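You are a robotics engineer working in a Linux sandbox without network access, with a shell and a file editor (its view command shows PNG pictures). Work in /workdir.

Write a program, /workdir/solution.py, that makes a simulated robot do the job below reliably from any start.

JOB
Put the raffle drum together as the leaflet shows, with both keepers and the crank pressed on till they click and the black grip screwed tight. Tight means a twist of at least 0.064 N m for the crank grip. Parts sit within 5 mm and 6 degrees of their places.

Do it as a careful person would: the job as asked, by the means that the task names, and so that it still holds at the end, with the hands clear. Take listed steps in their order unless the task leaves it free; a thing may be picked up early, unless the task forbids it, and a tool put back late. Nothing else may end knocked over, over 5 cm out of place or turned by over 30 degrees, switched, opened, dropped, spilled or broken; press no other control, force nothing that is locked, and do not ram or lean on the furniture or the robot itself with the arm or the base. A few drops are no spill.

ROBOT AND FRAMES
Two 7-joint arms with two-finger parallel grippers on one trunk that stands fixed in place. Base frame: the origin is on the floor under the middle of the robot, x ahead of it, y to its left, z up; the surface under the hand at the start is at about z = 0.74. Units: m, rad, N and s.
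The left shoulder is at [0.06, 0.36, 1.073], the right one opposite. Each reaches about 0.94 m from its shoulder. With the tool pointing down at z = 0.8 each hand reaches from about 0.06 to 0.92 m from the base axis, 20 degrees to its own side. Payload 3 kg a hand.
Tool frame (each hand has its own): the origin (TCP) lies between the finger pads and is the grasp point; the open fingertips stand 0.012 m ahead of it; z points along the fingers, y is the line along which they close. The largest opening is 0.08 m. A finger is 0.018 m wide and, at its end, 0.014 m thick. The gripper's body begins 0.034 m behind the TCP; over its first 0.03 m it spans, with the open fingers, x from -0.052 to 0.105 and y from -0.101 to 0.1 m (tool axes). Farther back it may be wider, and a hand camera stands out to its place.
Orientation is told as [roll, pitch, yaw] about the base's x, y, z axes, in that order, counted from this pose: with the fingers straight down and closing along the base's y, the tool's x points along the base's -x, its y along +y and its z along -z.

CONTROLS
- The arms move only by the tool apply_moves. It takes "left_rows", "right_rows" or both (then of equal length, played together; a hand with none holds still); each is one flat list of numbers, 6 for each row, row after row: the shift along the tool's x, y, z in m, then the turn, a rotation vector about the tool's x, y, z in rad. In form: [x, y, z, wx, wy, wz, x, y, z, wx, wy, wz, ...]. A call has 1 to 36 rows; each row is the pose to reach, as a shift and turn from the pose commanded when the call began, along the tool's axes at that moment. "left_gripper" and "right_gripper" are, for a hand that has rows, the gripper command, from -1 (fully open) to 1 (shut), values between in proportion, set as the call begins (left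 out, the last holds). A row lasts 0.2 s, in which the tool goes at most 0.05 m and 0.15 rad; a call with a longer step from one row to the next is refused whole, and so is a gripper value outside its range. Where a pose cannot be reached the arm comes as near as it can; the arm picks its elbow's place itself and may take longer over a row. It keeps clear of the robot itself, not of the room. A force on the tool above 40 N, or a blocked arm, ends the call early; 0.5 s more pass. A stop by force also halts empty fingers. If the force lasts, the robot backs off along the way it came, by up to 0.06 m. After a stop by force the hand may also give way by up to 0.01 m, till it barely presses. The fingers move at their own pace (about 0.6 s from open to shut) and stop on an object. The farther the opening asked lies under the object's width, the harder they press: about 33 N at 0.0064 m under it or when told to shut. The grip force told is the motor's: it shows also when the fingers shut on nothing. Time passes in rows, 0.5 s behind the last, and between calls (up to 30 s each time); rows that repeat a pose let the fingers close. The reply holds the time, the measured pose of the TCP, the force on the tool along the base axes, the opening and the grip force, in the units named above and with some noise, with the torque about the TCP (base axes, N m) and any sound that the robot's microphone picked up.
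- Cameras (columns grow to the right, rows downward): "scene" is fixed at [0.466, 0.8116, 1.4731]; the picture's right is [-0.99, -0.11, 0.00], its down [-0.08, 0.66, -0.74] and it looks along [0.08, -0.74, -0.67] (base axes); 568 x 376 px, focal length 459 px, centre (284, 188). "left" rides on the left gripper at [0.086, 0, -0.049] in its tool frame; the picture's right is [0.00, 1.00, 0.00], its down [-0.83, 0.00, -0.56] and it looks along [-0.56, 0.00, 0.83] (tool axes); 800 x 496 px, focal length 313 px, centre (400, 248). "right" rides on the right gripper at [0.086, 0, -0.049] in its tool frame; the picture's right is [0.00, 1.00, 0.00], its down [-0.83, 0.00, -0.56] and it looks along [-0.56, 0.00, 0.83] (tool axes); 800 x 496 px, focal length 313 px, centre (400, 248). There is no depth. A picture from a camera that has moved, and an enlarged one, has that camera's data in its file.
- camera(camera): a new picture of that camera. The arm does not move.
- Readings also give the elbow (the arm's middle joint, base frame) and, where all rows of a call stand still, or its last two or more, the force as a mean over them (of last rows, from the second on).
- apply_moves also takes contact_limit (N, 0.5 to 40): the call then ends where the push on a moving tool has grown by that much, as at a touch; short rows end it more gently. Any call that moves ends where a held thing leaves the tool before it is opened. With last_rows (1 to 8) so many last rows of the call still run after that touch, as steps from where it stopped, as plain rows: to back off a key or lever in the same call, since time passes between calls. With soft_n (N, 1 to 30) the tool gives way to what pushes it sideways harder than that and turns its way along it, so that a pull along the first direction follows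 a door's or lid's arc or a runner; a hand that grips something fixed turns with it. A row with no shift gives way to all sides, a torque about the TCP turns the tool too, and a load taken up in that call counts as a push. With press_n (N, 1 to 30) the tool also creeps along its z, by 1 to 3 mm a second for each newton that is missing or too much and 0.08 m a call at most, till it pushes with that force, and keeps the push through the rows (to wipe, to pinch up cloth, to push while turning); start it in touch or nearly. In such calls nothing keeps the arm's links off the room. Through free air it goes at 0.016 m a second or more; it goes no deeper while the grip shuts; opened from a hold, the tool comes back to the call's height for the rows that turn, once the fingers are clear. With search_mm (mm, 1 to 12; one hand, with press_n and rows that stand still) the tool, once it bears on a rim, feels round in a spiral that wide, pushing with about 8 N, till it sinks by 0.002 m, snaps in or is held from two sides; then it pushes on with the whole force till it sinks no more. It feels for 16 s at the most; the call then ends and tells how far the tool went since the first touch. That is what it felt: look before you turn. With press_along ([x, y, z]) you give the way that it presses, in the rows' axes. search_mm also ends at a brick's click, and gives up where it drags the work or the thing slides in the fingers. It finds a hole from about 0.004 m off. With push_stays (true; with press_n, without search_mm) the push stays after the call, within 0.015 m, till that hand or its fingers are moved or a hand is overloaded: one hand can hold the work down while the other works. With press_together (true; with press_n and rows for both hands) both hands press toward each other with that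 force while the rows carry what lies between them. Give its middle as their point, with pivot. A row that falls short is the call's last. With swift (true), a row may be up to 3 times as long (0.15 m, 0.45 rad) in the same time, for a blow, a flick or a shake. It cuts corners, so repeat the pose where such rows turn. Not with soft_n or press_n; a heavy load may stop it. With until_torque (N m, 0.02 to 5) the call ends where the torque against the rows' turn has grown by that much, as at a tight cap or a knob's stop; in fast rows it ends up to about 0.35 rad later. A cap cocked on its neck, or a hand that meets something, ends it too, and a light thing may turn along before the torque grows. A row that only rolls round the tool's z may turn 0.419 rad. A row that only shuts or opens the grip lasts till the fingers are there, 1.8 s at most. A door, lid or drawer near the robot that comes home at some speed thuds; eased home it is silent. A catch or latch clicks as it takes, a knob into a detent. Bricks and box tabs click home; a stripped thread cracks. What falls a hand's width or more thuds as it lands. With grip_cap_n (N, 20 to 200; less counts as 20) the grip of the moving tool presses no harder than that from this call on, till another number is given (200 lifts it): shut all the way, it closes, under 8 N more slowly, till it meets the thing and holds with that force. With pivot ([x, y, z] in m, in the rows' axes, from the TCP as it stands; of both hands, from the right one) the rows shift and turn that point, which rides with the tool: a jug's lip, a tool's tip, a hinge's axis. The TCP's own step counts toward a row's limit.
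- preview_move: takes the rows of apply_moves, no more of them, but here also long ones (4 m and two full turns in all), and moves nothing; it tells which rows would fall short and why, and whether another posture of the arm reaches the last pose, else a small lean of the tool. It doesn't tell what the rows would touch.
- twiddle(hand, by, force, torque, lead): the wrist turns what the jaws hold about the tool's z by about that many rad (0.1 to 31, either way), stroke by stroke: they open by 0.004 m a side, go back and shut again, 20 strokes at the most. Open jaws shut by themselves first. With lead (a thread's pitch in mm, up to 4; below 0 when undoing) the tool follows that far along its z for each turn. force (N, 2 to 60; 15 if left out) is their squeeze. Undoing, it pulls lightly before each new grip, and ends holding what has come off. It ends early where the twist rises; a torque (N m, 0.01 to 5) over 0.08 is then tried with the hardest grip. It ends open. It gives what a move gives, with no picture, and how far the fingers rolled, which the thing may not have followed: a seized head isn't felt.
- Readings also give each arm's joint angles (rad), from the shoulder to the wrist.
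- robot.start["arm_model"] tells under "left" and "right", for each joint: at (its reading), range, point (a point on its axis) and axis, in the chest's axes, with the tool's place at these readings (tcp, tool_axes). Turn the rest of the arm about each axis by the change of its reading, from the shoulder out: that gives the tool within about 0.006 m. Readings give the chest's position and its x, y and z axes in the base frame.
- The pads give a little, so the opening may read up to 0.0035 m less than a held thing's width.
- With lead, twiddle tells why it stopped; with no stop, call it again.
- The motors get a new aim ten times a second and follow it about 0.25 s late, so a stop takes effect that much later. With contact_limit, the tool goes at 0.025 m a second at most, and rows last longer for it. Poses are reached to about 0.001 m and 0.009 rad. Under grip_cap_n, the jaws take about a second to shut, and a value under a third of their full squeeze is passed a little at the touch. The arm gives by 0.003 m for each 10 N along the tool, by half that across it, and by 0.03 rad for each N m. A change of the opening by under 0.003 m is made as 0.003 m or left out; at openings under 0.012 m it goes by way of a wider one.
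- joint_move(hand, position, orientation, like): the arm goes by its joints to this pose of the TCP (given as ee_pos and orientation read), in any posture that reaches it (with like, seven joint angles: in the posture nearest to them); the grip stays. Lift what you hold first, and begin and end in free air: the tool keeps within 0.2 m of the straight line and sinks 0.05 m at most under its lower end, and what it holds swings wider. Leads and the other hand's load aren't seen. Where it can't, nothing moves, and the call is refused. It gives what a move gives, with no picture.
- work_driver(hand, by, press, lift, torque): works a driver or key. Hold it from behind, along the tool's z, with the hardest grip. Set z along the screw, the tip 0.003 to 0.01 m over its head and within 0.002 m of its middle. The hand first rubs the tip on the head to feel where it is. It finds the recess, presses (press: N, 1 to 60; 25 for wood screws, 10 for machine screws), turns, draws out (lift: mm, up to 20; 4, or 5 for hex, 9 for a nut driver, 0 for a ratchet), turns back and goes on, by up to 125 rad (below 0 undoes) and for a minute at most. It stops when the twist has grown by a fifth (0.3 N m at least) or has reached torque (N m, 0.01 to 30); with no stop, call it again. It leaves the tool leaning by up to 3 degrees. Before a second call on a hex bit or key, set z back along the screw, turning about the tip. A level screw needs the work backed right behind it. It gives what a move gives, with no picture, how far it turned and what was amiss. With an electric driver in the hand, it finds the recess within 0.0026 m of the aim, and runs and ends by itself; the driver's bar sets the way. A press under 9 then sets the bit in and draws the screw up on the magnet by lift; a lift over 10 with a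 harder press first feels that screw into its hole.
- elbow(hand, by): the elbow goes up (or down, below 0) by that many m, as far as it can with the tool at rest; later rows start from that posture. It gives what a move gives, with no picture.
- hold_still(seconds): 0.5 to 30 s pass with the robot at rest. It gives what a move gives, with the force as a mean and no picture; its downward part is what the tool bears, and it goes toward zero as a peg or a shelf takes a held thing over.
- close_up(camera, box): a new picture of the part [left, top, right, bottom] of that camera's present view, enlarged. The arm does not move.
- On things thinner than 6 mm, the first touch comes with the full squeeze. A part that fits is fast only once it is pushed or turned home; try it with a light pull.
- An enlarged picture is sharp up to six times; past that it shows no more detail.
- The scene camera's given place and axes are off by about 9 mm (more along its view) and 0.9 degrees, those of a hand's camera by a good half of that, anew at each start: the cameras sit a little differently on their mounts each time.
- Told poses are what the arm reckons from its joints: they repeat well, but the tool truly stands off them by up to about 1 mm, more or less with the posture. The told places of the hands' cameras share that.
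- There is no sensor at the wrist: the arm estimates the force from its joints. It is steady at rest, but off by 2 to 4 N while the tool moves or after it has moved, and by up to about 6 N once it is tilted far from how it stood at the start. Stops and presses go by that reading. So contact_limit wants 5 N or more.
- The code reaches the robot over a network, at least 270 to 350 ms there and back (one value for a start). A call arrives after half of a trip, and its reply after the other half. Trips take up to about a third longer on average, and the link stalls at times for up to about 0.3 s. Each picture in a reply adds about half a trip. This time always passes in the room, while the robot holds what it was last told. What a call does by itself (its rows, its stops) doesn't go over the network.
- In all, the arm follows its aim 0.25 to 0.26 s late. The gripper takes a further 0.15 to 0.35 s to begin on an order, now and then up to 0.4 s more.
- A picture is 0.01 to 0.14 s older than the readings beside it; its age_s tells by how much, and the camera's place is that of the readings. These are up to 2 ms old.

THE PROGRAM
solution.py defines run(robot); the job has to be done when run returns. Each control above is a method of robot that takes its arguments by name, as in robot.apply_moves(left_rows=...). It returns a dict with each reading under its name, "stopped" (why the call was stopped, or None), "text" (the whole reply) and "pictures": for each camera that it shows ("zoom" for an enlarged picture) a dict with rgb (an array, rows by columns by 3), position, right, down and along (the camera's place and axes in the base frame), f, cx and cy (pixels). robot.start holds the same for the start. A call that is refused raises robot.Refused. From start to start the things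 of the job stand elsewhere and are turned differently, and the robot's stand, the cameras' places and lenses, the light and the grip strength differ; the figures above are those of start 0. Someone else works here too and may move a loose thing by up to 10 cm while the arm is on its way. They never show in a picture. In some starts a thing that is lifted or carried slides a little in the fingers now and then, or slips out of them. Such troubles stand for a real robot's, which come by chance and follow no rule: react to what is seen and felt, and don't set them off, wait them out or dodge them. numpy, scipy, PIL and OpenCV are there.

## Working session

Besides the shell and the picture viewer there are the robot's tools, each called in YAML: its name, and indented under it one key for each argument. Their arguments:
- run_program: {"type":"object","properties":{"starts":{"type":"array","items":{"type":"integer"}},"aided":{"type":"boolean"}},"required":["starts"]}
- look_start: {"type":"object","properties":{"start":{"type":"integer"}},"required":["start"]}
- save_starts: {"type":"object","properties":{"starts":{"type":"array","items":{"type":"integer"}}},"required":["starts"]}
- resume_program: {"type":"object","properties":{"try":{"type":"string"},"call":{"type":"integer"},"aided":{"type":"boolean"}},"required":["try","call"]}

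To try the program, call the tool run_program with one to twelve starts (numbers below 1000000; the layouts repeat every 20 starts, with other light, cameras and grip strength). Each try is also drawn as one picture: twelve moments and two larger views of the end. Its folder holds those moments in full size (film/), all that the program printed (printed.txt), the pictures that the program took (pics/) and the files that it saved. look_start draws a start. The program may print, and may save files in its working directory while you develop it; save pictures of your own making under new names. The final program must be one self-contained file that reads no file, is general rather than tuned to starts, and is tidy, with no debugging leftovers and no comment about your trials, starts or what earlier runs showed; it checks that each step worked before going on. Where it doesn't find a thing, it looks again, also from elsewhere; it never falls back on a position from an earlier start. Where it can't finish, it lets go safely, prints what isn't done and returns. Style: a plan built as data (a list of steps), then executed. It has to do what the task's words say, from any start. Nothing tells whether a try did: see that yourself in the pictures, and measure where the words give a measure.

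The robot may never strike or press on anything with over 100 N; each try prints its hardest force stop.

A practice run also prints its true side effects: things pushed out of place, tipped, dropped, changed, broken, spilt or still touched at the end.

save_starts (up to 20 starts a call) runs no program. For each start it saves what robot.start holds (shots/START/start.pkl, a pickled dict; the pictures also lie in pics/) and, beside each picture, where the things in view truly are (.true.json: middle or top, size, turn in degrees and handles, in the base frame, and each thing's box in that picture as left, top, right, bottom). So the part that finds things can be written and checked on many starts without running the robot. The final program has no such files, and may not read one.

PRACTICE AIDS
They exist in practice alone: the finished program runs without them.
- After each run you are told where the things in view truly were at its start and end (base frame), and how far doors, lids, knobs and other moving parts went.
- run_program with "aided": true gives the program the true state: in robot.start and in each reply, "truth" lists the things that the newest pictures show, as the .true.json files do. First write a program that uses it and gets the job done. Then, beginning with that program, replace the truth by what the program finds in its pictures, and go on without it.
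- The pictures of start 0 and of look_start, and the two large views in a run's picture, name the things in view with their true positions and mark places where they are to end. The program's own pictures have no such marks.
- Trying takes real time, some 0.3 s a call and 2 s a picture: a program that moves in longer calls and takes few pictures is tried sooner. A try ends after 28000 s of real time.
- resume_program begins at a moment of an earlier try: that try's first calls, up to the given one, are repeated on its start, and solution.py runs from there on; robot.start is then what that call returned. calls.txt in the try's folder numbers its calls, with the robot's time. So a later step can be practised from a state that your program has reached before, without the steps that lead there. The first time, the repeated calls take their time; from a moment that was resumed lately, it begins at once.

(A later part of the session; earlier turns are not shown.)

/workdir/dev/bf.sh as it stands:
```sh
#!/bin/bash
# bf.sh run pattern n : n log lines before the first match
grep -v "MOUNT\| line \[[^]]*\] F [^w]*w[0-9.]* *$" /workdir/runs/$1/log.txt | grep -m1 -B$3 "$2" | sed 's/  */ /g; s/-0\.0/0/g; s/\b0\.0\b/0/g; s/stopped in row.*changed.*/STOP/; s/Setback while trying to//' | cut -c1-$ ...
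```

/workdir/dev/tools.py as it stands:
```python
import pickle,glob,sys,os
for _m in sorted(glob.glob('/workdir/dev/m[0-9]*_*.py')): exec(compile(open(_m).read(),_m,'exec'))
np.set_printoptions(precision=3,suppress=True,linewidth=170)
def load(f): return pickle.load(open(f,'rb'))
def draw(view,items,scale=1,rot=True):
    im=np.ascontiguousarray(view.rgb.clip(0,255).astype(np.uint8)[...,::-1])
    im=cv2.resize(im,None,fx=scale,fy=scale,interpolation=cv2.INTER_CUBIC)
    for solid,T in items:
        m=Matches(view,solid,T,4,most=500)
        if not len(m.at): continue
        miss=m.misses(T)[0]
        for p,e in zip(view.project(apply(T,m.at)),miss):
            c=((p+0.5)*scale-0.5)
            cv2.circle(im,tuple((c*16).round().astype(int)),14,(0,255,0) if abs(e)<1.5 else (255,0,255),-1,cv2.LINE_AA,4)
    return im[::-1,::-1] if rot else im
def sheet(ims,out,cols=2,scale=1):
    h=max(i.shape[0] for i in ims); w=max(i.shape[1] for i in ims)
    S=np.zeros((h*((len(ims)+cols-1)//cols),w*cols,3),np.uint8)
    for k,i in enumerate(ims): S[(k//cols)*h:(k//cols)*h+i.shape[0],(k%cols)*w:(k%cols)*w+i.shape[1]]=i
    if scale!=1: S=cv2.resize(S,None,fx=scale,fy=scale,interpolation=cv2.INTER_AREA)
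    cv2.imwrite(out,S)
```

run_program:
  starts: [232,227,217,236,216,221,222,203,208,239,209,214]

```text
start 232: the program ran to its end; ended at 1122 s after 538 calls; force stops 0; side effects: none; picture: runs/033_start232/film.png
truly, at the start (base frame, m): raffle base middle [0.512, -0.037, 0.753], turned -87.0 degrees; forked post middle [0.48, -0.237, 0.746], turned -16.0 degrees; forked post middle [0.657, -0.285, 0.746], turned 16.0 degrees; ticket drum middle [0.582, 0.186, 0.795], turned 173.0 degrees; raffle sign middle [0.371, -0.067, 0.768], turned -92.0 degrees; brass keeper middle [0.629, 0.052, 0.748], turned 112.0 degrees; brass keeper middle [0.426, 0.142, 0.748], turned 98.0 degrees; drum crank middle [0.459, -0.345, 0.75], turned -75.0 degrees; crank grip middle [0.386, -0.384, 0.752], turned -114.0 degrees; sign rest middle [0.371, -0.067, 0.747], turned -92.0 degrees
truly, at the end (base frame, m): raffle base middle [0.512, -0.037, 0.753], turned -87.0 degrees; forked post middle [0.518, 0.056, 0.818], turned 93.0 degrees; forked post middle [0.526, -0.129, 0.818], turned -87.0 degrees; ticket drum middle [0.522, -0.044, 0.866], turned -178.0 degrees; raffle sign middle [0.454, -0.04, 0.78], turned -88.0 degrees; brass keeper middle [0.526, -0.129, 0.887], turned -87.0 degrees; brass keeper middle [0.518, 0.056, 0.887], turned 93.0 degrees; drum crank middle [0.527, -0.149, 0.839], turned -180.0 degrees; crank grip middle [0.528, -0.168, 0.811], turned -177.0 degrees; number card middle [0.406, 0.469, 0.754], turned -90.0 degrees; number card middle [0.406, 0.401, 0.754], turned -92.0 degrees; number card middle [0.488, 0.469, 0.754], turned -88.0 degrees; number card middle [0.488, 0.401, 0.754], turned -89.0 degrees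; card rest middle [0.529, 0.435, 0.746], turned -90.0 degrees; heading card middle [0.595, 0.435, 0.754], turned -89.0 degrees; hymn board middle [0.545, 0.66, 0.754], turned -90.0 degrees
Setback while trying to stand both posts in the base: the post slipped out of the fingers.
The raffle drum is put together.

start 227: the program ran to its end; ended at 1568 s after 762 calls; force stops 0; side effects: none; picture: runs/033_start227/film.png
truly, at the start (base frame, m): raffle base middle [0.578, 0.103, 0.753], turned 95.0 degrees; forked post middle [0.483, -0.074, 0.746], turned 3.0 degrees; forked post middle [0.657, -0.178, 0.746], turned 9.0 degrees; ticket drum middle [0.529, 0.368, 0.795], turned -163.0 degrees; raffle sign middle [0.431, 0.132, 0.768], turned -114.0 degrees; brass keeper middle [0.353, 0.136, 0.748], turned 63.0 degrees; brass keeper middle [0.436, 0.244, 0.748], turned 71.0 degrees; drum crank middle [0.343, -0.118, 0.75], turned 114.0 degrees; crank grip middle [0.379, 0.034, 0.752], turned -8.0 degrees; sign rest middle [0.431, 0.132, 0.747], turned -114.0 degrees; number card middle [0.438, 0.551, 0.754], turned -89.0 degrees; number card middle [0.356, 0.551, 0.754], turned -92.0 degrees; leaflet middle [0.801, 0.166, 0.873], turned -93.0 degrees; card rest middle [0.479, 0.585, 0.746], turned -90.0 degrees; heading card middle [0.545, 0.585, 0.754], turned -89.0 degrees; number card middle [0.438, 0.619, 0.754], turned -88.0 degrees
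truly, at the end (base frame, m): raffle base middle [0.546, 0.05, 0.753], turned 73.0 degrees; forked post middle [0.509, -0.036, 0.819], turned -107.0 degrees; forked post middle [0.564, 0.141, 0.818], turned -107.0 degrees; ticket drum middle [0.539, 0.059, 0.866], turned 167.0 degrees; raffle sign middle [0.601, 0.033, 0.78], turned -107.0 degrees; brass keeper middle [0.509, -0.036, 0.887], turned 72.0 degrees; brass keeper middle [0.564, 0.141, 0.887], turned 73.0 degrees; drum crank middle [0.57, 0.159, 0.839], turned -23.0 degrees; crank grip middle [0.576, 0.177, 0.811], turned -17.0 degrees; number card middle [0.356, 0.551, 0.754], turned -92.0 degrees; number card middle [0.438, 0.551, 0.754], turned -89.0 degrees; number card middle [0.356, 0.619, 0.754], turned -90.0 degrees; number card middle [0.438, 0.619, 0.754], turned -88.0 degrees; card rest middle [0.479, 0.585, 0.746], turned -90.0 degrees; heading card middle [0.545, 0.585, 0.754], turned -89.0 degrees
Setback while trying to check the drum with the hands clear: the drum sits askew.
Setback while trying to check the drum with the hands clear: the drum sits askew.
Setback while trying to check the drum with the hands clear: the drum sits askew.
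Setback while trying to check the drum with the hands clear: the drum sits askew.
Setback while trying to check the drum with the hands clear: the drum sits askew.
Setback while trying to check the drum with the hands clear: the drum sits askew.
Not done: check the drum with the hands clear.

start 217: the program ran to its end; ended at 1124 s after 540 calls; force stops 0; side effects: none; picture: runs/033_start217/film.png
truly, at the start (base frame, m): raffle base middle [0.524, 0.119, 0.753], turned -85.0 degrees; forked post middle [0.553, -0.063, 0.746], turned 4.0 degrees; forked post middle [0.531, -0.159, 0.746], turned 12.0 degrees; ticket drum middle [0.575, 0.406, 0.795], turned 179.0 degrees; raffle sign middle [0.333, 0.194, 0.768], turned -82.0 degrees; brass keeper middle [0.309, 0.433, 0.748], turned 167.0 degrees; brass keeper middle [0.404, 0.308, 0.748], turned -98.0 degrees; drum crank middle [0.303, 0.036, 0.75], turned -84.0 degrees; crank grip middle [0.388, -0.006, 0.752], turned 44.0 degrees; leaflet middle [0.785, 0.081, 0.873], turned -84.0 degrees; sign rest middle [0.333, 0.194, 0.747], turned -82.0 degrees; number card middle [0.438, 0.601, 0.754], turned -89.0 degrees; heading card middle [0.545, 0.635, 0.754], turned -89.0 degrees
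truly, at the end (base frame, m): raffle base middle [0.524, 0.119, 0.753], turned -85.0 degrees; forked post middle [0.542, 0.028, 0.818], turned -85.0 degrees; forked post middle [0.525, 0.212, 0.818], turned -85.0 degrees; ticket drum middle [0.535, 0.112, 0.866], turned 46.0 degrees; raffle sign middle [0.466, 0.114, 0.78], turned -85.0 degrees; brass keeper middle [0.525, 0.212, 0.887], turned -85.0 degrees; brass keeper middle [0.542, 0.028, 0.887], turned -85.0 degrees; drum crank middle [0.544, 0.007, 0.839], turned 9.0 degrees; crank grip middle [0.546, -0.012, 0.811], turned 5.0 degrees; number card middle [0.356, 0.601, 0.754], turned -92.0 degrees; number card middle [0.438, 0.601, 0.754], turned -89.0 degrees; number card middle [0.356, 0.669, 0.754], turned -90.0 degrees; number card middle [0.438, 0.669, 0.754], turned -88.0 degrees; card rest middle [0.479, 0.635, 0.746], turned -90.0 degrees; heading card middle [0.545, 0.635, 0.754], turned -89.0 degrees
Setback while trying to stand both posts in the base: the post isn't where it was.
Setback while trying to lay the drum in the forks: the drum slipped out of the fingers.
The raffle drum is put together.

start 236: the program ran to its end; ended at 965 s after 461 calls; force stops 0; side effects: none; picture: runs/033_start236/film.png
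truly, at the start (base frame, m): raffle base middle [0.557, -0.015, 0.753], turned -65.0 degrees; forked post middle [0.533, -0.207, 0.746], turned 1.0 degrees; forked post middle [0.578, -0.31, 0.746], turned 10.0 degrees; ticket drum middle [0.451, 0.221, 0.795], turned 179.0 degrees; raffle sign middle [0.36, -0.052, 0.768], turned -93.0 degrees; brass keeper middle [0.384, 0.341, 0.748], turned -170.0 degrees; brass keeper middle [0.385, 0.062, 0.748], turned -119.0 degrees; drum crank middle [0.374, -0.235, 0.75], turned -17.0 degrees; crank grip middle [0.374, -0.151, 0.752], turned -167.0 degrees; sign rest middle [0.36, -0.052, 0.747], turned -93.0 degrees; leaflet middle [0.816, -0.013, 0.873], turned -95.0 degrees; number card middle [0.438, 0.451, 0.754], turned -89.0 degrees; heading card middle [0.545, 0.485, 0.754], turned -89.0 degrees; number card middle [0.356, 0.451, 0.754], turned -92.0 degrees; card rest middle [0.479, 0.485, 0.746], turned -90.0 degrees
truly, at the end (base frame, m): raffle base middle [0.569, -0.015, 0.753], turned -79.0 degrees; forked post middle [0.596, -0.103, 0.818], turned -79.0 degrees; forked post middle [0.561, 0.078, 0.818], turned 101.0 degrees; ticket drum middle [0.58, -0.02, 0.866], turned -170.0 degrees; raffle sign middle [0.512, -0.026, 0.78], turned -79.0 degrees; brass keeper middle [0.561, 0.078, 0.887], turned -78.0 degrees; brass keeper middle [0.596, -0.103, 0.887], turned -79.0 degrees; drum crank middle [0.6, -0.123, 0.839], turned -170.0 degrees; crank grip middle [0.603, -0.142, 0.811], turned 11.0 degrees; number card middle [0.356, 0.519, 0.754], turned -90.0 degrees; number card middle [0.356, 0.451, 0.754], turned -92.0 degrees; number card middle [0.438, 0.519, 0.754], turned -88.0 degrees; number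 card middle [0.438, 0.451, 0.754], turned -89.0 degrees; card rest middle [0.479, 0.485, 0.746], turned -90.0 degrees; heading card middle [0.545, 0.485, 0.754], turned -89.0 degrees
The raffle drum is put together.

start 216: the program ran to its end; ended at 974 s after 461 calls; force stops 0; side effects: none; picture: runs/033_start216/film.png
truly, at the start (base frame, m): raffle base middle [0.557, -0.015, 0.753], turned -65.0 degrees; forked post middle [0.533, -0.207, 0.746], turned 1.0 degrees; forked post middle [0.578, -0.31, 0.746], turned 10.0 degrees; ticket drum middle [0.451, 0.221, 0.795], turned 179.0 degrees; raffle sign middle [0.36, -0.052, 0.768], turned -93.0 degrees; brass keeper middle [0.384, 0.341, 0.748], turned -170.0 degrees; brass keeper middle [0.385, 0.062, 0.748], turned -119.0 degrees; drum crank middle [0.374, -0.235, 0.75], turned -17.0 degrees; crank grip middle [0.374, -0.151, 0.752], turned -167.0 degrees; leaflet middle [0.816, -0.013, 0.873], turned -95.0 degrees; sign rest middle [0.36, -0.052, 0.747], turned -93.0 degrees; number card middle [0.438, 0.451, 0.754], turned -89.0 degrees; heading card middle [0.545, 0.485, 0.754], turned -89.0 degrees; card rest middle [0.479, 0.485, 0.746], turned -90.0 degrees; number card middle [0.356, 0.451, 0.754], turned -92.0 degrees
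truly, at the end (base frame, m): raffle base middle [0.567, -0.015, 0.753], turned -79.0 degrees; forked post middle [0.594, -0.104, 0.818], turned 101.0 degrees; forked post middle [0.56, 0.077, 0.818], turned 101.0 degrees; ticket drum middle [0.578, -0.022, 0.866], turned -170.0 degrees; raffle sign middle [0.511, -0.026, 0.78], turned -79.0 degrees; brass keeper middle [0.56, 0.077, 0.887], turned -79.0 degrees; brass keeper middle [0.594, -0.104, 0.887], turned -79.0 degrees; drum crank middle [0.598, -0.125, 0.839], turned -173.0 degrees; crank grip middle [0.601, -0.144, 0.811], turned 11.0 degrees; number card middle [0.356, 0.519, 0.754], turned -90.0 degrees; number card middle [0.356, 0.451, 0.754], turned -92.0 degrees; number card middle [0.438, 0.519, 0.754], turned -88.0 degrees; number card middle [0.438, 0.451, 0.754], turned -89.0 degrees; card rest middle [0.479, 0.485, 0.746], turned -90.0 degrees; heading card middle [0.545, 0.485, 0.754], turned -89.0 degrees
The raffle drum is put together.

start 221: the program ran to its end; ended at 1005 s after 516 calls; force stops 0; side effects: raffle grip on the floor; picture: runs/033_start221/film.png
truly, at the start (base frame, m): raffle base middle [0.518, 0.022, 0.753], turned -90.0 degrees; forked post middle [0.576, -0.153, 0.746], turned 2.0 degrees; forked post middle [0.675, -0.262, 0.746], turned 6.0 degrees; ticket drum middle [0.546, 0.296, 0.795], turned 177.0 degrees; raffle sign middle [0.364, -0.052, 0.768], turned -78.0 degrees; brass keeper middle [0.388, 0.351, 0.748], turned -74.0 degrees; brass keeper middle [0.405, 0.166, 0.748], turned 127.0 degrees; drum crank middle [0.371, 0.095, 0.75], turned 144.0 degrees; crank grip middle [0.534, -0.241, 0.752], turned -127.0 degrees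; leaflet middle [0.841, 0.03, 0.873], turned -94.0 degrees; sign rest middle [0.364, -0.052, 0.747], turned -78.0 degrees; number card middle [0.488, 0.501, 0.754], turned -89.0 degrees
truly, at the end (base frame, m): raffle base middle [0.518, 0.022, 0.753], turned -90.0 degrees; forked post middle [0.528, -0.07, 0.819], turned -90.0 degrees; forked post middle [0.528, 0.115, 0.819], turned 90.0 degrees; ticket drum middle [0.528, 0.016, 0.866], turned 179.0 degrees; raffle sign middle [0.46, 0.022, 0.78], turned -90.0 degrees; brass keeper middle [0.528, -0.07, 0.887], turned -90.0 degrees; brass keeper middle [0.528, 0.116, 0.887], turned 89.0 degrees; drum crank middle [0.524, -0.089, 0.839], turned 179.0 degrees; number card middle [0.406, 0.501, 0.754], turned -92.0 degrees; number card middle [0.406, 0.569, 0.754], turned -90.0 degrees; number card middle [0.488, 0.501, 0.754], turned -89.0 degrees; number card middle [0.488, 0.569, 0.754], turned -88.0 degrees; card rest middle [0.529, 0.535, 0.746], turned -90.0 degrees; heading card middle [0.595, 0.535, 0.754], turned -89.0 degrees
Setback while trying to start the grip on the crank's stud: the grip slipped out of the fingers.
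Setback while trying to start the grip on the crank's stud: can't find the grip.
Setback while trying to start the grip on the crank's stud: can't find the grip.
Setback while trying to start the grip on the crank's stud: can't find the grip.
Setback while trying to start the grip on the crank's stud: can't find the grip.
Setback while trying to start the grip on the crank's stud: can't find the grip.
Not done: start the grip on the crank's stud; screw the grip tight; let the crank hang down; check the drum with the hands clear.

start 222: the program ran to its end; ended at 1112 s after 530 calls; force stops 0; side effects: none; picture: runs/033_start222/film.png
truly, at the start (base frame, m): raffle base middle [0.66, 0.047, 0.753], turned 82.0 degrees; forked post middle [0.749, -0.143, 0.746], turned 11.0 degrees; forked post middle [0.708, -0.24, 0.746], turned 7.0 degrees; ticket drum middle [0.679, 0.278, 0.795], turned 177.0 degrees; raffle sign middle [0.51, 0.015, 0.768], turned -105.0 degrees; brass keeper middle [0.442, 0.177, 0.748], turned 73.0 degrees; brass keeper middle [0.586, 0.387, 0.748], turned -153.0 degrees; drum crank middle [0.599, -0.149, 0.75], turned -48.0 degrees; crank grip middle [0.457, -0.115, 0.752], turned 16.0 degrees; number card middle [0.588, 0.501, 0.754], turned -89.0 degrees; number card middle [0.506, 0.501, 0.754], turned -92.0 degrees; card rest middle [0.629, 0.535, 0.746], turned -90.0 degrees; sign rest middle [0.51, 0.015, 0.747], turned -105.0 degrees; number card middle [0.588, 0.569, 0.754], turned -88.0 degrees; number card middle [0.506, 0.569, 0.754], turned -90.0 degrees; heading card middle [0.695, 0.535, 0.754], turned -89.0 degrees
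truly, at the end (base frame, m): raffle base middle [0.66, 0.047, 0.753], turned 82.0 degrees; forked post middle [0.663, 0.14, 0.818], turned 82.0 degrees; forked post middle [0.638, -0.043, 0.818], turned 82.0 degrees; ticket drum middle [0.651, 0.057, 0.866], turned -65.0 degrees; raffle sign middle [0.718, 0.039, 0.78], turned -98.0 degrees; brass keeper middle [0.663, 0.14, 0.887], turned 82.0 degrees; brass keeper middle [0.638, -0.043, 0.887], turned -98.0 degrees; drum crank middle [0.666, 0.161, 0.839], turned -80.0 degrees; crank grip middle [0.668, 0.18, 0.811], turned 172.0 degrees; number card middle [0.506, 0.501, 0.754], turned -92.0 degrees; number card middle [0.506, 0.569, 0.754], turned -90.0 degrees; number card middle [0.588, 0.501, 0.754], turned -89.0 degrees; number card middle [0.588, 0.569, 0.754], turned -88.0 degrees
Setback while trying to stand both posts in the base: the post slipped out of the fingers.
Setback while trying to press both keepers on till they click: the keeper slipped out of the fingers.
The raffle drum is put together.

start 203: the program ran to its end; ended at 985 s after 473 calls; force stops 0; side effects: none; picture: runs/033_start203/film.png
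truly, at the start (base frame, m): raffle base middle [0.544, 0.048, 0.753], turned -108.0 degrees; forked post middle [0.599, -0.152, 0.746], turned -11.0 degrees; forked post middle [0.559, -0.256, 0.746], turned 8.0 degrees; ticket drum middle [0.502, 0.292, 0.795], turned 174.0 degrees; raffle sign middle [0.32, 0.041, 0.768], turned -92.0 degrees; brass keeper middle [0.397, 0.425, 0.748], turned 1.0 degrees; brass keeper middle [0.329, 0.166, 0.748], turned 5.0 degrees; drum crank middle [0.464, -0.181, 0.75], turned -178.0 degrees; crank grip middle [0.372, -0.207, 0.752], turned -166.0 degrees; leaflet middle [0.778, 0.143, 0.873], turned -90.0 degrees; sign rest middle [0.32, 0.041, 0.747], turned -92.0 degrees; number card middle [0.438, 0.501, 0.754], turned -89.0 degrees; heading card middle [0.545, 0.535, 0.754], turned -89.0 degrees
truly, at the end (base frame, m): raffle base middle [0.544, 0.048, 0.753], turned -108.0 degrees; forked post middle [0.526, -0.043, 0.818], turned 73.0 degrees; forked post middle [0.582, 0.133, 0.819], turned 72.0 degrees; ticket drum middle [0.552, 0.039, 0.866], turned -13.0 degrees; raffle sign middle [0.489, 0.065, 0.78], turned -107.0 degrees; brass keeper middle [0.526, -0.043, 0.887], turned -107.0 degrees; brass keeper middle [0.582, 0.134, 0.887], turned 73.0 degrees; drum crank middle [0.521, -0.061, 0.839], turned -13.0 degrees; crank grip middle [0.516, -0.08, 0.811], turned -17.0 degrees; number card middle [0.356, 0.501, 0.754], turned -92.0 degrees; number card middle [0.356, 0.569, 0.754], turned -90.0 degrees; number card middle [0.438, 0.501, 0.754], turned -89.0 degrees; number card middle [0.438, 0.569, 0.754], turned -88.0 degrees; card rest middle [0.479, 0.535, 0.746], turned -90.0 degrees; heading card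 middle [0.545, 0.535, 0.754], turned -89.0 degrees
Setback while trying to stand both posts in the base: the post isn't where it was.
The raffle drum is put together.

start 208: the program ran to its end; ended at 992 s after 480 calls; force stops 0; side effects: none; picture: runs/033_start208/film.png
truly, at the start (base frame, m): raffle base middle [0.724, 0.052, 0.753], turned -34.0 degrees; forked post middle [0.724, -0.141, 0.746], turned -3.0 degrees; forked post middle [0.739, -0.241, 0.746], turned 1.0 degrees; ticket drum middle [0.721, 0.281, 0.795], turned -176.0 degrees; raffle sign middle [0.52, -0.017, 0.768], turned -97.0 degrees; brass keeper middle [0.556, 0.419, 0.748], turned 43.0 degrees; brass keeper middle [0.514, 0.238, 0.748], turned -107.0 degrees; drum crank middle [0.545, -0.179, 0.75], turned 85.0 degrees; crank grip middle [0.882, -0.293, 0.752], turned 39.0 degrees; sign rest middle [0.52, -0.017, 0.747], turned -97.0 degrees; number card middle [0.556, 0.501, 0.754], turned -92.0 degrees; number card middle [0.638, 0.501, 0.754], turned -89.0 degrees; number card middle [0.556, 0.569, 0.754], turned -90.0 degrees; card rest middle [0.679, 0.535, 0.746], turned -90.0 degrees; number card middle [0.638, 0.569, 0.754], turned -88.0 degrees
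truly, at the end (base frame, m): raffle base middle [0.661, 0.05, 0.753], turned -71.0 degrees; forked post middle [0.641, 0.14, 0.818], turned 109.0 degrees; forked post middle [0.701, -0.034, 0.818], turned 109.0 degrees; ticket drum middle [0.674, 0.044, 0.866], turned -162.0 degrees; raffle sign middle [0.607, 0.03, 0.78], turned -71.0 degrees; brass keeper middle [0.701, -0.034, 0.887], turned -71.0 degrees; brass keeper middle [0.641, 0.14, 0.887], turned -71.0 degrees; drum crank middle [0.708, -0.055, 0.839], turned -163.0 degrees; crank grip middle [0.714, -0.073, 0.811], turned 19.0 degrees; number card middle [0.556, 0.501, 0.754], turned -92.0 degrees; number card middle [0.556, 0.569, 0.754], turned -90.0 degrees
The raffle drum is put together.

start 239: the program ran to its end; ended at 965 s after 467 calls; force stops 0; side effects: none; picture: runs/033_start239/film.png
truly, at the start (base frame, m): raffle base middle [0.683, 0.063, 0.753], turned -91.0 degrees; forked post middle [0.799, -0.129, 0.746], turned -1.0 degrees; forked post middle [0.804, -0.219, 0.746], turned -1.0 degrees; ticket drum middle [0.708, 0.305, 0.795], turned -179.0 degrees; raffle sign middle [0.549, -0.004, 0.768], turned -79.0 degrees; brass keeper middle [0.517, -0.13, 0.748], turned 33.0 degrees; brass keeper middle [0.522, 0.372, 0.748], turned 165.0 degrees; drum crank middle [0.587, -0.144, 0.75], turned 27.0 degrees; crank grip middle [0.67, -0.265, 0.752], turned -91.0 degrees; sign rest middle [0.549, -0.004, 0.747], turned -79.0 degrees; number card middle [0.556, 0.501, 0.754], turned -92.0 degrees; number card middle [0.638, 0.501, 0.754], turned -89.0 degrees; number card middle [0.556, 0.569, 0.754], turned -90.0 degrees
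truly, at the end (base frame, m): raffle base middle [0.683, 0.063, 0.753], turned -91.0 degrees; forked post middle [0.696, 0.155, 0.819], turned 89.0 degrees; forked post middle [0.691, -0.03, 0.818], turned 89.0 degrees; ticket drum middle [0.693, 0.056, 0.866], turned 176.0 degrees; raffle sign middle [0.625, 0.064, 0.78], turned -91.0 degrees; brass keeper middle [0.696, 0.156, 0.887], turned 88.0 degrees; brass keeper middle [0.691, -0.03, 0.887], turned 88.0 degrees; drum crank middle [0.69, -0.049, 0.839], turned 174.0 degrees; crank grip middle [0.689, -0.068, 0.811], turned 179.0 degrees; number card middle [0.556, 0.501, 0.754], turned -92.0 degrees; number card middle [0.556, 0.569, 0.754], turned -90.0 degrees
Setback while trying to start the grip on the crank's stud: the grip slipped out of the fingers.
The raffle drum is put together.

start 209: the program ran to its end; ended at 706 s after 378 calls; force stops 0; side effects: none; picture: runs/033_start209/film.png
truly, at the start (base frame, m): raffle base middle [0.511, 0.103, 0.753], turned -70.0 degrees; forked post middle [0.56, -0.097, 0.746], turned -11.0 degrees; forked post middle [0.459, -0.2, 0.746], turned -2.0 degrees; ticket drum middle [0.536, 0.34, 0.795], turned 179.0 degrees; raffle sign middle [0.355, 0.107, 0.768], turned -87.0 degrees; brass keeper middle [0.398, 0.385, 0.748], turned -2.0 degrees; brass keeper middle [0.368, 0.249, 0.748], turned 166.0 degrees; drum crank middle [0.337, -0.044, 0.75], turned -179.0 degrees; crank grip middle [0.309, -0.144, 0.752], turned 116.0 degrees; leaflet middle [0.779, 0.015, 0.873], turned -97.0 degrees; sign rest middle [0.355, 0.107, 0.747], turned -87.0 degrees; number card middle [0.438, 0.551, 0.754], turned -89.0 degrees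; heading card middle [0.545, 0.585, 0.754], turned -89.0 degrees; card rest middle [0.479, 0.585, 0.746], turned -90.0 degrees
truly, at the end (base frame, m): raffle base middle [0.511, 0.103, 0.753], turned -70.0 degrees; forked post middle [0.552, 0.02, 0.818], turned 110.0 degrees; forked post middle [0.489, 0.193, 0.818], turned 110.0 degrees; ticket drum middle [0.524, 0.098, 0.866], turned -160.0 degrees; raffle sign middle [0.457, 0.083, 0.78], turned -70.0 degrees; brass keeper middle [0.552, 0.02, 0.887], turned -70.0 degrees; brass keeper middle [0.368, 0.112, 0.748], turned 163.0 degrees; drum crank middle [0.337, -0.044, 0.75], turned -179.0 degrees; crank grip middle [0.309, -0.144, 0.752], turned 116.0 degrees; number card middle [0.356, 0.551, 0.754], turned -92.0 degrees; number card middle [0.438, 0.551, 0.754], turned -89.0 degrees; number card middle [0.356, 0.619, 0.754], turned -90.0 degrees; number card middle [0.438, 0.619, 0.754], turned -88.0 degrees; card rest middle [0.479, 0.585, 0.746], turned -90.0 degrees; heading card middle [0.545, 0.585, 0.754], turned -89.0 degrees
Setback while trying to lay the drum in the forks: the drum slipped out of the fingers.
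Setback while trying to press both keepers on till they click: the keeper slipped out of the fingers.
Setback while trying to press both keepers on till they click: found no way to get at the place of the keeper.
Setback while trying to press both keepers on till they click: found no way to get at the place of the keeper.
Setback while trying to press both keepers on till they click: found no way to get at the place of the keeper.
Setback while trying to press both keepers on till they click: found no way to get at the place of the keeper.
Setback while trying to press both keepers on till they click: found no way to get at the place of the keeper.
Not done: press both keepers on till they click; see which side of the drum the hatch is on; press the crank on till it clicks; start the grip on the crank's stud; screw the grip tight; let the crank hang down; check the drum with the hands clear.

start 214: the program ran to its end; ended at 1182 s after 573 calls; force stops 0; side effects: none; picture: runs/033_start214/film.png
truly, at the start (base frame, m): raffle base middle [0.631, 0.12, 0.753], turned 21.0 degrees; forked post middle [0.698, -0.087, 0.746], turned 9.0 degrees; forked post middle [0.547, -0.202, 0.746], turned -6.0 degrees; ticket drum middle [0.664, 0.347, 0.795], turned 167.0 degrees; raffle sign middle [0.429, 0.194, 0.768], turned -89.0 degrees; brass keeper middle [0.476, 0.312, 0.748], turned 177.0 degrees; brass keeper middle [0.433, 0.065, 0.748], turned -157.0 degrees; drum crank middle [0.502, -0.107, 0.75], turned -165.0 degrees; sign rest middle [0.429, 0.194, 0.747], turned -89.0 degrees; number card middle [0.538, 0.551, 0.754], turned -89.0 degrees; number card middle [0.456, 0.551, 0.754], turned -92.0 degrees; heading card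 middle [0.645, 0.585, 0.754], turned -89.0 degrees; card rest middle [0.579, 0.585, 0.746], turned -90.0 degrees; leaflet middle [0.928, 0.014, 0.873], turned -88.0 degrees; number card middle [0.538, 0.619, 0.754], turned -88.0 degrees
truly, at the end (base frame, m): raffle base middle [0.593, 0.124, 0.753], turned 65.0 degrees; forked post middle [0.622, 0.212, 0.818], turned 65.0 degrees; forked post middle [0.545, 0.044, 0.819], turned -115.0 degrees; ticket drum middle [0.586, 0.134, 0.866], turned 156.0 degrees; raffle sign middle [0.645, 0.1, 0.78], turned -115.0 degrees; brass keeper middle [0.544, 0.044, 0.887], turned -115.0 degrees; brass keeper middle [0.622, 0.212, 0.887], turned -115.0 degrees; drum crank middle [0.629, 0.23, 0.839], turned 156.0 degrees; crank grip middle [0.636, 0.248, 0.811], turned -25.0 degrees; number card middle [0.456, 0.551, 0.754], turned -92.0 degrees; number card middle [0.456, 0.619, 0.754], turned -90.0 degrees; number card middle [0.538, 0.551, 0.754], turned -89.0 degrees; number card middle [0.538, 0.619, 0.754], turned -88.0 degrees; card rest middle [0.579, 0.585, 0.746], turned -90.0 degrees
Setback while trying to set the sign in its slot: the sign slipped out of the fingers.
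Setback while trying to lay the drum in the forks: the drum slipped out of the fingers.
The raffle drum is put together.
```

```bash
cd /workdir && W=150 dev/bf.sh 033_start227 "sits askew" 22 | grep -v "sight base\|sight post\|leaflet"; echo ----; W=260 dev/bf.sh 033_start221 "slipped" 14; echo ---; W=150 dev/bf.sh 033_start209 "found no way" 22 | grep -v "sight"
```

```text
1144.8 sight crank [112] 0.93/0.51 [0.7 0.7 -0.4 | 0 -0.1 1.7] seat[0.3 0.6 0.2 | 0 0 -0.2]
1153.6 . l touch [-0.2 -0.1 0.3 | -0.3 0.2 0] F [-1.2, -1.4, -1.5] w33.8 
1155.1 . l touch [-0.3 -0.1 0.1 | -0.3 0.2 0] F [-1.1, -1.1, -1.4] w33.8 
1156.7 . l jaws [-0.2 0 0.1 | -0.3 0.2 0] F [-1.6, -1.1, -1.5] w19.0 
1157.7 . r jaws [0.6 0.5 -4.6 | -0.5 0.1 -0.1] F [-0.3, -0.2, 0.7] w29.8 
1176.0 INSPECT
1176.0 SURVEY
1177.4 . l jaws [-0.1 -0.5 0 | 0.1 0 0] F [0.2, -1.9, -2.3] w33.8 
1208.8 sight drum [115, 117, 119, 121] 0.77/0.90 [-2.9 2.5 2.6 | -0.1 0 -0.1] seat[-2.9 -0.6 1.0 | 0.1 0 -0.1]
1208.8 roll [57.0, -83.0, -160.0, -63.0, -200.0, -20.0]
1208.8 sight sign [115, 117, 119, 121] 0.89/0.55 [-0.7 -0.9 0.3 | 0.5 -0.2 -0.3] seat[1.1 0.2 -0.3 | 0.3 -0.2 -0.2]
1208.8 sight sign rest [114, 116, 118, 120] 0.77/1.00 [0.1 -0.4 0.5 | 0 0 0] 
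1208.8 sight crank [115, 117, 119, 121] 0.69/0.76 [1.0 -0.4 -1.0 | 0.1 0.1 -2.3] seat[1.2 0.2 -0.8 | 0.1 0.1 -2.4]
1208.8 sight grip [115, 117, 119, 121] 0.76/0.79 [-0.9 0.1 -3.1 | 0 -0.4 0] seat[-0.4 0 -0.9 | 0 -0.1 0]
1208.8 sight keeper [115, 117, 119, 121] 0.78/1.00 [0.1 -1.8 1.1 | 0.4 -0.1 -0.3] seat[-0.8 -1.5 0.7 | 0.9 0.7 -1.8]
1208.8 sight keeper [115, 117, 119, 121] 0.73/1.00 [-0.1 0 0.4 | -0.7 -0.3 0] seat[0.7 0.6 -0.4 | -1.2 0.3 0.5]
1208.8 sight drum [115, 117, 119, 121] 0.75/0.89 [-0.5 -0.6 1.1 | 0 0 -0.1] seat[-3.4 -1.2 2.1 | 0.2 0.1 -0.2]
1208.8 PRINT  check the drum with the hands clear: the drum sits askew.
----
 553.8 BRING grip
 553.8 PICK grip left g[1] c1.4 at[0.518, -0.256, 0.75]
 560.3 TAKE grip left g[1] c1.4 at[0.518, -0.256, 0.75]
 562.1 . l jaws [-1.1 0.4 -0.5 | 0.2 0.5 -0.1] F [0.8, 0.7, -0.2] w75.4 
 565.7 . l jaws [-1.5 0.5 -0.5 | 0.2 0.5 -0.1] F [0.3, 0.1, -1.4] w37.4 
 572.7 sight grip [59] 0.97/1.00 [-0.7 0.5 1.7 | -2.0 0 -0.2] 
 579.4 . l touch [-0.3 0.3 -0.2 | 0 0.1 -0.1] F [1.5, 0.8, -0.2] w37.4 
 579.4 sight grip [60] 0.95/1.00 [1.0 0.1 -1.2 | 0 0 0] 
 579.4 sight grip [59, 60] 0.89/1.00 [-0.1 0 0.2 | 0.1 0 0] 
 581.0 . l touch [0 0.3 0.4 | 0 0.1 -0.1] F [1.4, 1.1, -0.6] w37.4 
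 582.4 . l jaws [0.2 0 -0.1 | 0 0.1 -0.1] F [1.0, 0.7, -0.9] w18.6 
 584.2 PUT grip left g[1] c0.7 at[0.374, 0.05, 0.751]
 600.2 load grip 61 0.89 0.89 [0.2 0.2 0 | 0 0 0.2] vs grasp [0 0.2 0.1 | 0 0 0.2] 
 603.4 . l touch [-2.4 -0.5 -23.1 | 0 -0.1 0.1] F [1.0, 0.7, 1.0] w0.0 stopped in row 5 (left hand): the held thing left the tool; the comman 
 603.4 PRINT  start the grip on the crank's stud: the grip slipped out of the fingers.
---
 546.5 height 59.7
 550.8 . l touch [0.2 -0.2 0.1 | 0.1 0.2 0] F [0.4, -0.8, 0.3] w35.5 
 550.8 load keeper 61 1.00 1.00 [-0.3 0 0 | 0 0 0.6] vs grasp [-0.9 0.2 0.3 | 0.2 0 0.6] 
 550.8 height 18.8
 553.8 . l touch [0.6 -0.2 0.1 | 0.1 0.2 0.1] F [0.6, -0.7, 0.3] w35.5 
 557.1 . l touch [0.2 0.1 -13.2 | 0 -0.2 0.2] F [1.1, 0.7, -0.3] w35.5 STOP
 557.1 height 10.2
 561.3 . l touch [-0.4 0.3 -13.4 | 0 0.2 -0.3] F [2.0, -0.7, -0.1] w35.5 STOP
 561.3 height 10.5
 567.1 . l touch [0 0.2 -3.6 | 0 0.2 0.2] F [0.8, 0.6, -0.1] w35.5 STOP
 567.1 height 0.6
 567.1 PRESS_HOME left [-0. 0.01 -1. ] 0
 573.3 . l line [-0.3 0.2 -7.7 | -0.2 -0.1 0.1] F [-0.4, 1.3, 15.9] w35.5 ['heard: snap'] 
 576.0 . l jaws [0 -1.0 -0.1 | -0.1 0 0.1] F [0.8, 0.8, 0] w49.5 
 578.1 MAKE_ROOM keeper
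 578.1 PRINT  press both keepers on till they click: found no way to get at the place of the keeper.
```

```bash
cd /workdir && cat dev/m2_parts.py
```

```text
# ---------------------------------------------------------------- the kit (drawn in mm)

def mirrored(outline):
    return [outline, [(-a, b) for a, b in outline]]


BASE = Solid([box((-125, 125), (-75, 75), (2, 26), 1)],
             opening((-98.5, -85.5), (-10.5, 30.5), 26) + opening((85.5, 98.5), (-10.5, 30.5), 26)
             + opening((-60.7, 60.7), (-61.6, -54.4), 26), spacing=3)
POST = Solid([prism(outline, 0, (-6, 6), 0.7) for outline in [
    [(-18.5, -18.8), (18.5, -18.8), (20, -17.3), (20, 0), (-20, 0), (-20, -17.3)],
    [(-27, 0), (27, 0), (15, 96), (-15, 96)],
    *mirrored([(4.5, 96), (15, 96), (15, 123.9), (7.1, 123.9), (4.5, 120)])]], spacing=1.5)
SIGN = Solid([prism(sum(mirrored([(60, 0), (60, 32), (57, 35.9), (51, 38.8), (42, 41.6), (30, 43.7), (15, 45.2),
                                  (0, 45.7)]), []), 1, (-3, 3), 0.75)], spacing=1.5)
REST = Solid([box((-30, 30), (-18, 18), (0, 13.5))], spacing=1.5)
SQUARE_END = Solid([box((103, 120), (-2.75, 2.75), (-2.75, 2.75))], spacing=0.5)
HEXAGON = np.array([(np.cos(a), np.sin(a)) for a in np.arange(6) * 60 * DEG])
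DRUM = Solid([prism(HEXAGON * 63, 0, (-59.7, -56)), prism(HEXAGON * 63, 0, (56, 59.7)),
              prism(HEXAGON * 61, 0, (-56, 56)),
              lathe([(-85.3, 10.95), (-59.7, 10.95)], 0), lathe([(59.7, 10.95), (85.3, 10.95)], 0),
              lathe([(-103.2, 4), (-85.3, 4)], 0), lathe([(85.3, 4), (103, 4)], 0),
              *SQUARE_END.pieces], spacing=1.5)
HATCH = Solid([], [edge for x, y in ((41.2, 23.2), (38.8, 20.8)) for up in (1, -1)
                   for edge in opening((-x, x), (-y, y), 54.5, up)])
KEEPER = Solid([box((-8.9, 8.9), (-17.82, 17.82), (0, 16.1), 0.94)],
               opening((-6.4, 6.4), (-15.4, 15.4), 0, up=-1), spacing=0.6)
CRANK = Solid([lathe([(0, 9.96), (18, 9.96)], 2), box((-6.42, 6.42), (-63.75, -7), (0, 9), 1.75),
               lathe([(9, 2.8), (19.2, 2.8), (20, 2)], 2, centre=(0, -55))],
              opening((-3.3, 3.3), (-3.3, 3.3), 18), spacing=0.8)
GRIP = Solid([lathe(profile, 2, sides=48) for profile in (
    [(0, 9.8), (11, 9.9)], [(11, 9.9), (15, 10.45)], [(15, 10.45), (25, 12.5), (34.5, 12.5), (39.7, 9)])])


def printed_line(a, b):
    """A line on the leaflet's leaning board, between two points given across and up the board."""
    board = pose((0, -0.0965, 0.0015), X * 63 * DEG)
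    return (*apply(board, np.array([(*a, 0.1), (*b, 0.1)]) * MM), board[:3, 2], board[:3, 2])


LEAFLET = Solid([prism([(-96.5, 1.5), (-94, 0), (41, 264.6), (38.3, 266)], 0, (-210, 210))],
                [printed_line((u, 10), (u, 273)) for u in (-67, 67)]
                + [printed_line((-200, v), (200, v)) for v in (98, 186, 273)], spacing=5)


def pad_outline(side):
    corners = np.array([
        (-7.62, 7.92, -7.21), (-8.41, -0.01, -6.63), (-8.23, -0.16, -0.29), (-8.23, 1.4, 1.99),
        (-8.45, -0.08, 4.41), (-8.15, -0.03, 7.99), (-5.72, -0.15, 10.24), (-2.65, 0.11, 11.21),
        (0.84, 0.75, 10.19), (2.92, -0.26, 10.57), (6.31, -0.09, 10.53), (6.85, 10.36, 10.22),
        (9.18, 9.31, 7.17), (9.28, 9.26, -7.03), (9.56, 7.9, -7.21)])
    corners = (corners + (0.4, 40, 0)) * (1, side, 1) * MM
    return [(a, b, X, X) for a, b in zip(corners, np.roll(corners, -1, 0))]


OPEN_PADS = Solid([], pad_outline(1) + pad_outline(-1), spacing=0.4)
FINGER = Solid([prism(sum(mirrored([(9, -7), (9, 8), (5, 11.5)]), []), 1, (0, 14.5)),
                prism([(7.5, -7), (16, -7), (26.5, -23), (26.5, -35), (11, -35)], 0, (-10.5, 10.5))], spacing=3)
PALM = Solid([
    Convex([(x * sx, y * sy, z) for x, y, z in [(20, 101, -34), (32, 104, -100)]
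            for sx in (-1, 1) for sy in (-1, 1)]),
    box((-53, -27), (-19, 19), (-88, -50)),
    prism([(112, -73), (96, -49), (70, -64), (87, -90)], 1, (-21, 21)),
    prism([(80, -70), (85, -85), (30, -105), (30, -90)], 1, (-8, 8))], spacing=8)


def gripper(T, opening):
    return [(PALM, T)] + [(FINGER, T @ side @ pose((0, opening / 2, 0))) for side in HALF_TURNS]


@dataclass(eq=False)
class Grasp:
    """The tool's pose on a part. Only `final` grasps serve to put the part in its place."""
    G: np.ndarray
    width: float
    opening: float
    cost: float
    final: bool


def pinches(point, approach, camera_sides, width, tilts=(0,), play=16, cost=0.0, final=False):
    """Grasps at a point (mm), for each side that the camera may be on and each tilt about the pads' axis."""
    return [Grasp(frame(np.array(point) * MM, approach, side) @ spin(Y, tilt * DEG), width * MM,
                  (width + play) * MM, cost + abs(tilt - tilts[0]) / 25, final)
            for side in camera_sides for tilt in tilts]


def all_round(points, closing, width):
    """Narrow grasps from all sides at the points (mm), with the pads closing along that axis."""
    sides = [frame(np.array(point) * MM, way, np.roll(closing, 1)) @ spin(X, 90 * DEG)
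             for point in points for way in (closing, -closing)]
    return [Grasp(side @ spin(Y, angle * DEG) @ pose(-short * MM * Z), width * MM, (width + 9) * MM, short / 8, False)
            for side in sides for angle in range(0, 360, 18) for short in (3, 7.5, 10.5)]


def resting(solid, *ways):
    """The solid's poses on a table, centred on the origin, after turns about y and then x (degrees)."""
    rests = [spin(X, roll * DEG) @ spin(Y, pitch * DEG) for pitch, roll in ways]
    return [pose(-np.r_[apply(T, solid.centre)[:2], apply(T, solid.corners)[:, 2].min()]) @ T for T in rests]


@dataclass(eq=False)
class Kind:
    """A sort of thing: the merit that a sighting of it needs, how it can lie (the usual way first), the turns
    that leave it the same, its grasps, its colour, how high it is lifted, and the axis of its round hub."""
    name: str
    solid: Solid
    merit: float
    rests: list
    twins: list = field(default_factory=lambda: [pose()])
    grasps: list = field(default_factory=list)
    tone: str = None
    lift: float = 0.05
    axis: np.ndarray = None


HALF_TURNS = [pose(), spin(Z, np.pi)]
LEAFLETS = Kind("leaflet", LEAFLET, 0.9, [pose()])
BASES = Kind("base", BASE, 1.35, [pose()])
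RESTS = Kind("sign rest", REST, 1.35, [pose()])
POSTS = Kind("post", POST, 1.3, resting(POST, (-90, 0)), HALF_TURNS,
             pinches((0, 0, 114), -Z, [X], 30, (0, 15, -15, 30, -30), final=True)
             + pinches((7.7, 0, 35), -X, [Z, -Z], 46, (0, 20, -20, 35, -35))
             + pinches((7.7, 0, 65), -X, [Z, -Z], 38.5, (0, 20, -20), play=11, cost=1))
SIGNS = Kind("sign", SIGN, 1.7, [pose((0, 0, 0.005)), *resting(SIGN, (0, 90))], HALF_TURNS,
             pinches((0, 0, 36), -Z, [X], 6, (0, 15, -15, 30, -30), final=True)
             + pinches((30, 0, 34), -Z, [X], 6, (0, -20), cost=1, final=True)
             + pinches((-30, 0, 34), -Z, [X], 6, (0, 20), cost=1, final=True)
             + pinches((0, 10.6, 23), -Y, [X, -X], 45.5, (0, 25, -25))
             + pinches((50, 0, 20), -X, [Z, -Z], 6, (0, -30)), "yellow")
DRUMS = Kind("drum", DRUM, 1.0, [pose((0, 0, 0.0546))], [pose()],
             pinches((-72.7, 0, 4), -Z, [-X], 22, (-20, -30), play=24, final=True)
             + pinches((72.7, 0, 4), -Z, [X], 22, (-20, -30), play=24, final=True), lift=0.09, axis=X)
KEEPERS = Kind("keeper", KEEPER, 1.75, resting(KEEPER, (0, 0), (180, 0), (90, 0), (0, 90)), HALF_TURNS,
               pinches((0, 0, 13.7), -Z, [X], 35.6, (0, 15, -15, 28, -28), play=14, final=True)
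               + pinches((0, 0, 13.7), -Z, [Y], 17.7, (0, 25, -25), play=14)
               + pinches((0, 0, 2.3), Z, [Y], 17.7, (0, 25, -25), play=14)
               + pinches((0, 10, 13.7), -Z, [Y], 17.7, (-30,), play=14, cost=1)
               + pinches((5, 0, 8), -X, [Y, -Y], 16, (0, 25, -25), play=14, cost=1), "yellow")
CRANKS = Kind("crank", CRANK, 1.6, resting(CRANK, (0, 0), (180, -1.8), (90, 3.4), (-90, 3.4)), [pose()],
              pinches((0, 0, 17), -Z, [Y], 19.5, (0, -15, 15, -28, 28), play=14, final=True)
              + pinches((0, 0, 17), -Z, [-Y], 19.5, (0, -15, 15, -28, 28), play=14, cost=1.5, final=True)
              + pinches((0, -30, 4), Z, [Y, -Y], 12.4, (0, 25, -25), play=14)
              + pinches((6, -34, 4.5), -X, [Y, -Y], 9, (0, 30, -30), play=14)
              + pinches((-6, -34, 4.5), X, [Y, -Y], 9, (0, 30, -30), play=14), "yellow", axis=Z)
GRIPS = Kind("grip", GRIP, 1.75, resting(GRIP, (-84, 0), (0, 0), (180, 0)), [spin(Z, k * 90 * DEG) for k in range(4)],
             pinches((0, 0, 32), -Z, [X], 24, final=True)
             + pinches((3.5, 0, 5), -X, [-Z, Z], 19.5, (0, 20, -20, 32, -32), play=18)
             + pinches((0, 0, 3), Z, [X], 19.5), "black")

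MAKESHIFT_GRASPS = {
    POSTS: [*all_round([(0, 0, -9), (0, 0, 60)], Y, 40), *all_round([(0, 0, 35)], Y, 46),
            *all_round([(0, 0, 98), (0, 0, 116)], Y, 31), *all_round([(0, 0, -8), (0, 0, 35), (0, 0, 100)], X, 12)],
    SIGNS: [*all_round([(x, 0, 23) for x in (-25, 0, 25)], Z, 45),
            *all_round([(-50, 0, 20), (50, 0, 20), (0, 0, 10), (0, 0, 35)], Y, 6)],
    KEEPERS: [*all_round([(0, y, 8) for y in (-11, 0, 11)], X, 17.7), *all_round([(0, 0, 8)], Y, 35.6),
              *all_round([(0, y, 8) for y in (-11, 0, 11)], Z, 16)],
    CRANKS: [*all_round([(0, -30, 4.5), (0, -54, 4.5)], X, 12.4), *all_round([(0, -34, 4.5)], Z, 9),
             *all_round([(0, 0, 9)], X, 19.5), *all_round([(0, 0, 9)], Z, 18)],
    GRIPS: [*all_round([(0, 0, 6)], Y, 19.5), *all_round([(0, 0, 30)], Y, 24), *all_round([(0, 0, 20)], Z, 39.5)]}
POST_HOLDS = (pinches((0, 0, 101), -Z, [X, -X], 31, (0, 8, -8), play=44)
              + pinches((0, 0, 106), -Z, [X, -X], 30, (15, -15, 30, -30), play=44, cost=0.5))
DRUM_HOLDS = sum((pinches((x, 0, 80), -Z, [X, -X], 30, (0, 15, -15, 30, -30), play=0) for x in (-40, 0)), [])
CRANK_HOLDS = pinches((0, 0, 18), -Z, [Y, -Y], 19.5, play=14)


@dataclass(eq=False)
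class Joint:
    """How a part goes onto its host: down the z axis of one of the seats, the last `depth` mm of it in touch.

    It slides to within `short` mm of the seat without force, from no farther off than `catch` (mm along x and y).
    `play` is how far it may sit off its seat (mm and degrees). `guide` is the hole or pin that takes it."""
    part: Kind
    host: Kind
    seats: list
    depth: float
    short: float
    catch: tuple
    play: tuple
    guide: Solid = None
    fastening: str = "loose"
    steadied: bool = False


MORTISE = Joint(POSTS, BASES, [pose((x, 0.01, 0.026)) for x in (-0.092, 0.092)], depth=19, short=4, catch=(0.6, 1.3),
                play=(1, 1, 0.6, 0.5, 1.5, 0.7), guide=Solid([], opening((-6.5, 6.5), (-20.5, 20.5), 0), 0.5))
SLOT = Joint(SIGNS, BASES, [pose((0, -0.058, 0.017))], depth=9, short=4, catch=(0.6, 0.5),
             play=(1, 1, 0.6, 3, 1, 1), guide=Solid([], opening((-60.7, 60.7), (-3.6, 3.6), 9), 0.5))
FORKS = Joint(DRUMS, BASES, [pose((0, 0.01, 0.126))], depth=35, short=5, catch=(0.8, 2),
              play=(1, 1, 0.6, 15, 0.1, 0.1))
FORK_TOP = Joint(KEEPERS, POSTS, [pose((0, 0, 0.113))], depth=11, short=5, catch=(1.1, 1.1),
                 play=(0.5, 0.5, 0.6, 1, 1, 1), fastening="click")
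SQUARE = Joint(CRANKS, DRUMS, [frame((0.103, 0, 0), X, Y)], depth=17, short=7, catch=(0.7, 0.7),
               play=(1, 1, 0.6, 0.3, 0.3, 10), guide=Solid([box((-2.75, 2.75), (-2.75, 2.75), (0, 17))], spacing=0.5),
               fastening="click", steadied=True)
STUD = Joint(GRIPS, CRANKS, [pose((0, -0.055, 0.009))], depth=11, short=6.5, catch=(0.7, 0.7),
             play=(0.3, 0.3, 2, 0.3, 0.3, 0.01), fastening="thread", steadied=True)
JOINT_OF = {joint.part: joint for joint in (MORTISE, SLOT, FORKS, FORK_TOP, SQUARE, STUD)}


@dataclass(eq=False)
class Thing:
    """A thing and its place: on the table, in an arm's fingers or on its host (the `parent`); None if unknown."""
    kind: Kind
    place: np.ndarray = None
    parent: object = None
    joint: Joint = None
    seat: np.ndarray = None

    @property
    def T(self):
        return self.place if self.parent is None else self.parent.T @ self.place

    @T.setter
    def T(self, T):
        self.place = T if self.parent is None else inv(self.parent.T) @ T

    @property
    def body(self):
        return self.kind.solid, self.T

    def lay(self, T):
        """Notes that the thing lies loose at T or, with None, that it is lost."""
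        self.place, self.parent, self.joint, self.seat = T, None, None, None
```

```bash
cd /workdir && export OMP_NUM_THREADS=1 OPENBLAS_NUM_THREADS=1 && grep "sign rest\|examine\|slipped\|search keeper" runs/033_start209/log.txt | sed 's/  */ /g' | cut -c1-140 | head -14; sed -n 1,200p dev/rec.py | tail -22
```

```text
 32.9 search keeper [0.397, 0.384, 0.74] True
 32.9 search keeper [0.364, 0.25, 0.742] True
 287.8 PRINT Setback while trying to lay the drum in the forks: the drum slipped out of the fingers.
 319.6 sight sign rest [27, 29, 31, 33] 0.88/1.00 [-1.5 -0.3 0.8 | 0.0 0.0 -1.0] 
 346.6 examine drum [35, 36, 37, 38] ([0.533, 0.336, 0.795], [-0.0, -0.0, 1.0])
 439.4 PRINT Setback while trying to press both keepers on till they click: the keeper slipped out of the fingers.
 471.3 sight sign rest [46, 48, 50, 52] 0.65/1.00 [13.0 -4.5 0.5 | -0.0 -0.0 9.4] 
 471.3 search keeper [0.367, 0.111, 0.741] True
 502.2 examine keeper [54, 55, 56, 57] ([0.367, 0.111, 0.758], [-0.0, -0.0, -1.0])
 611.9 sight sign rest [63, 65, 67, 69] 0.68/0.89 [0.0 -0.2 0.5 | 0.0 -0.0 0.2] 
 644.2 sight sign rest [71, 73, 75, 77] 0.70/0.89 [-0.0 -0.4 0.3 | 0.0 -0.0 0.7] 
 676.0 sight sign rest [79, 81, 83, 85] 0.71/0.89 [0.4 0.3 0.1 | 0.0 -0.0 -0.6] 
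 705.6 sight sign rest [87, 89, 91, 93] 0.69/0.88 [-0.3 0.0 0.3 | 0.0 -0.0 0.2] 
        return T
    def at(s,i): return s.things(s.views[i]['state'],s.views[i]['tools'])
    def view(s,i,things=None):
        m=s.views[i]; things=things or s.at(i)
        if i not in s.cache: s.cache[i]=View(dict(m['pic'],rgb=cv2.imread(s.file(i))[...,::-1]),m['fix'])
        v=copy.copy(s.cache[i]); v.id=i
        v.scene={(n if k is None else things[k]):(globals()[name],T) for n,(k,name,T) in enumerate(m['scene'])}
        return v
    def show(s,ids,out='/workdir/pics/a.png',cols=2,scale=0.8,over=True):
        ims=[]
        for i in ids:
            T=s.at(i); v=s.view(i,T); im=np.ascontiguousarray(v.rgb.clip(0,255).astype(np.uint8)[...,::-1])
            for kind,k,vs,st,P,sc in s.rec*over:
                if vs[-1]==i or (len(vs)>2 and i in vs):
                    u=v.onto(T[k]); P=v.tool@P if kind=='load' else P; m=Matches(u,KIT[k].solid,P,4,most=200)
                    if len(m.at):
                        for p,e in zip(v.project(apply(P,m.at)),m.misses(P)[0]): cv2.circle(im,tuple((p*16).round().astype(int)),16,(0,255,0) if abs(e)<1.5 else (255,0,255),-1,cv2.LINE_AA,4)
            im=np.ascontiguousarray(im[::-1,::-1]); cv2.putText(im,str(i),(5,25),0,0.8,(255,255,0),2); ims.append(im)
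        if out: sheet(ims,out,cols,scale)
        return ims
if __name__=='__main__' and sys.argv[0].endswith('rec.py'):
    ids=list(map(int,sys.argv[2:])); Rec(sys.argv[1]).show(ids,cols=2 if len(ids)<5 else 3,scale=0.8 if len(ids)<5 else 0.6,over=not os.environ.get('RAW'))
```

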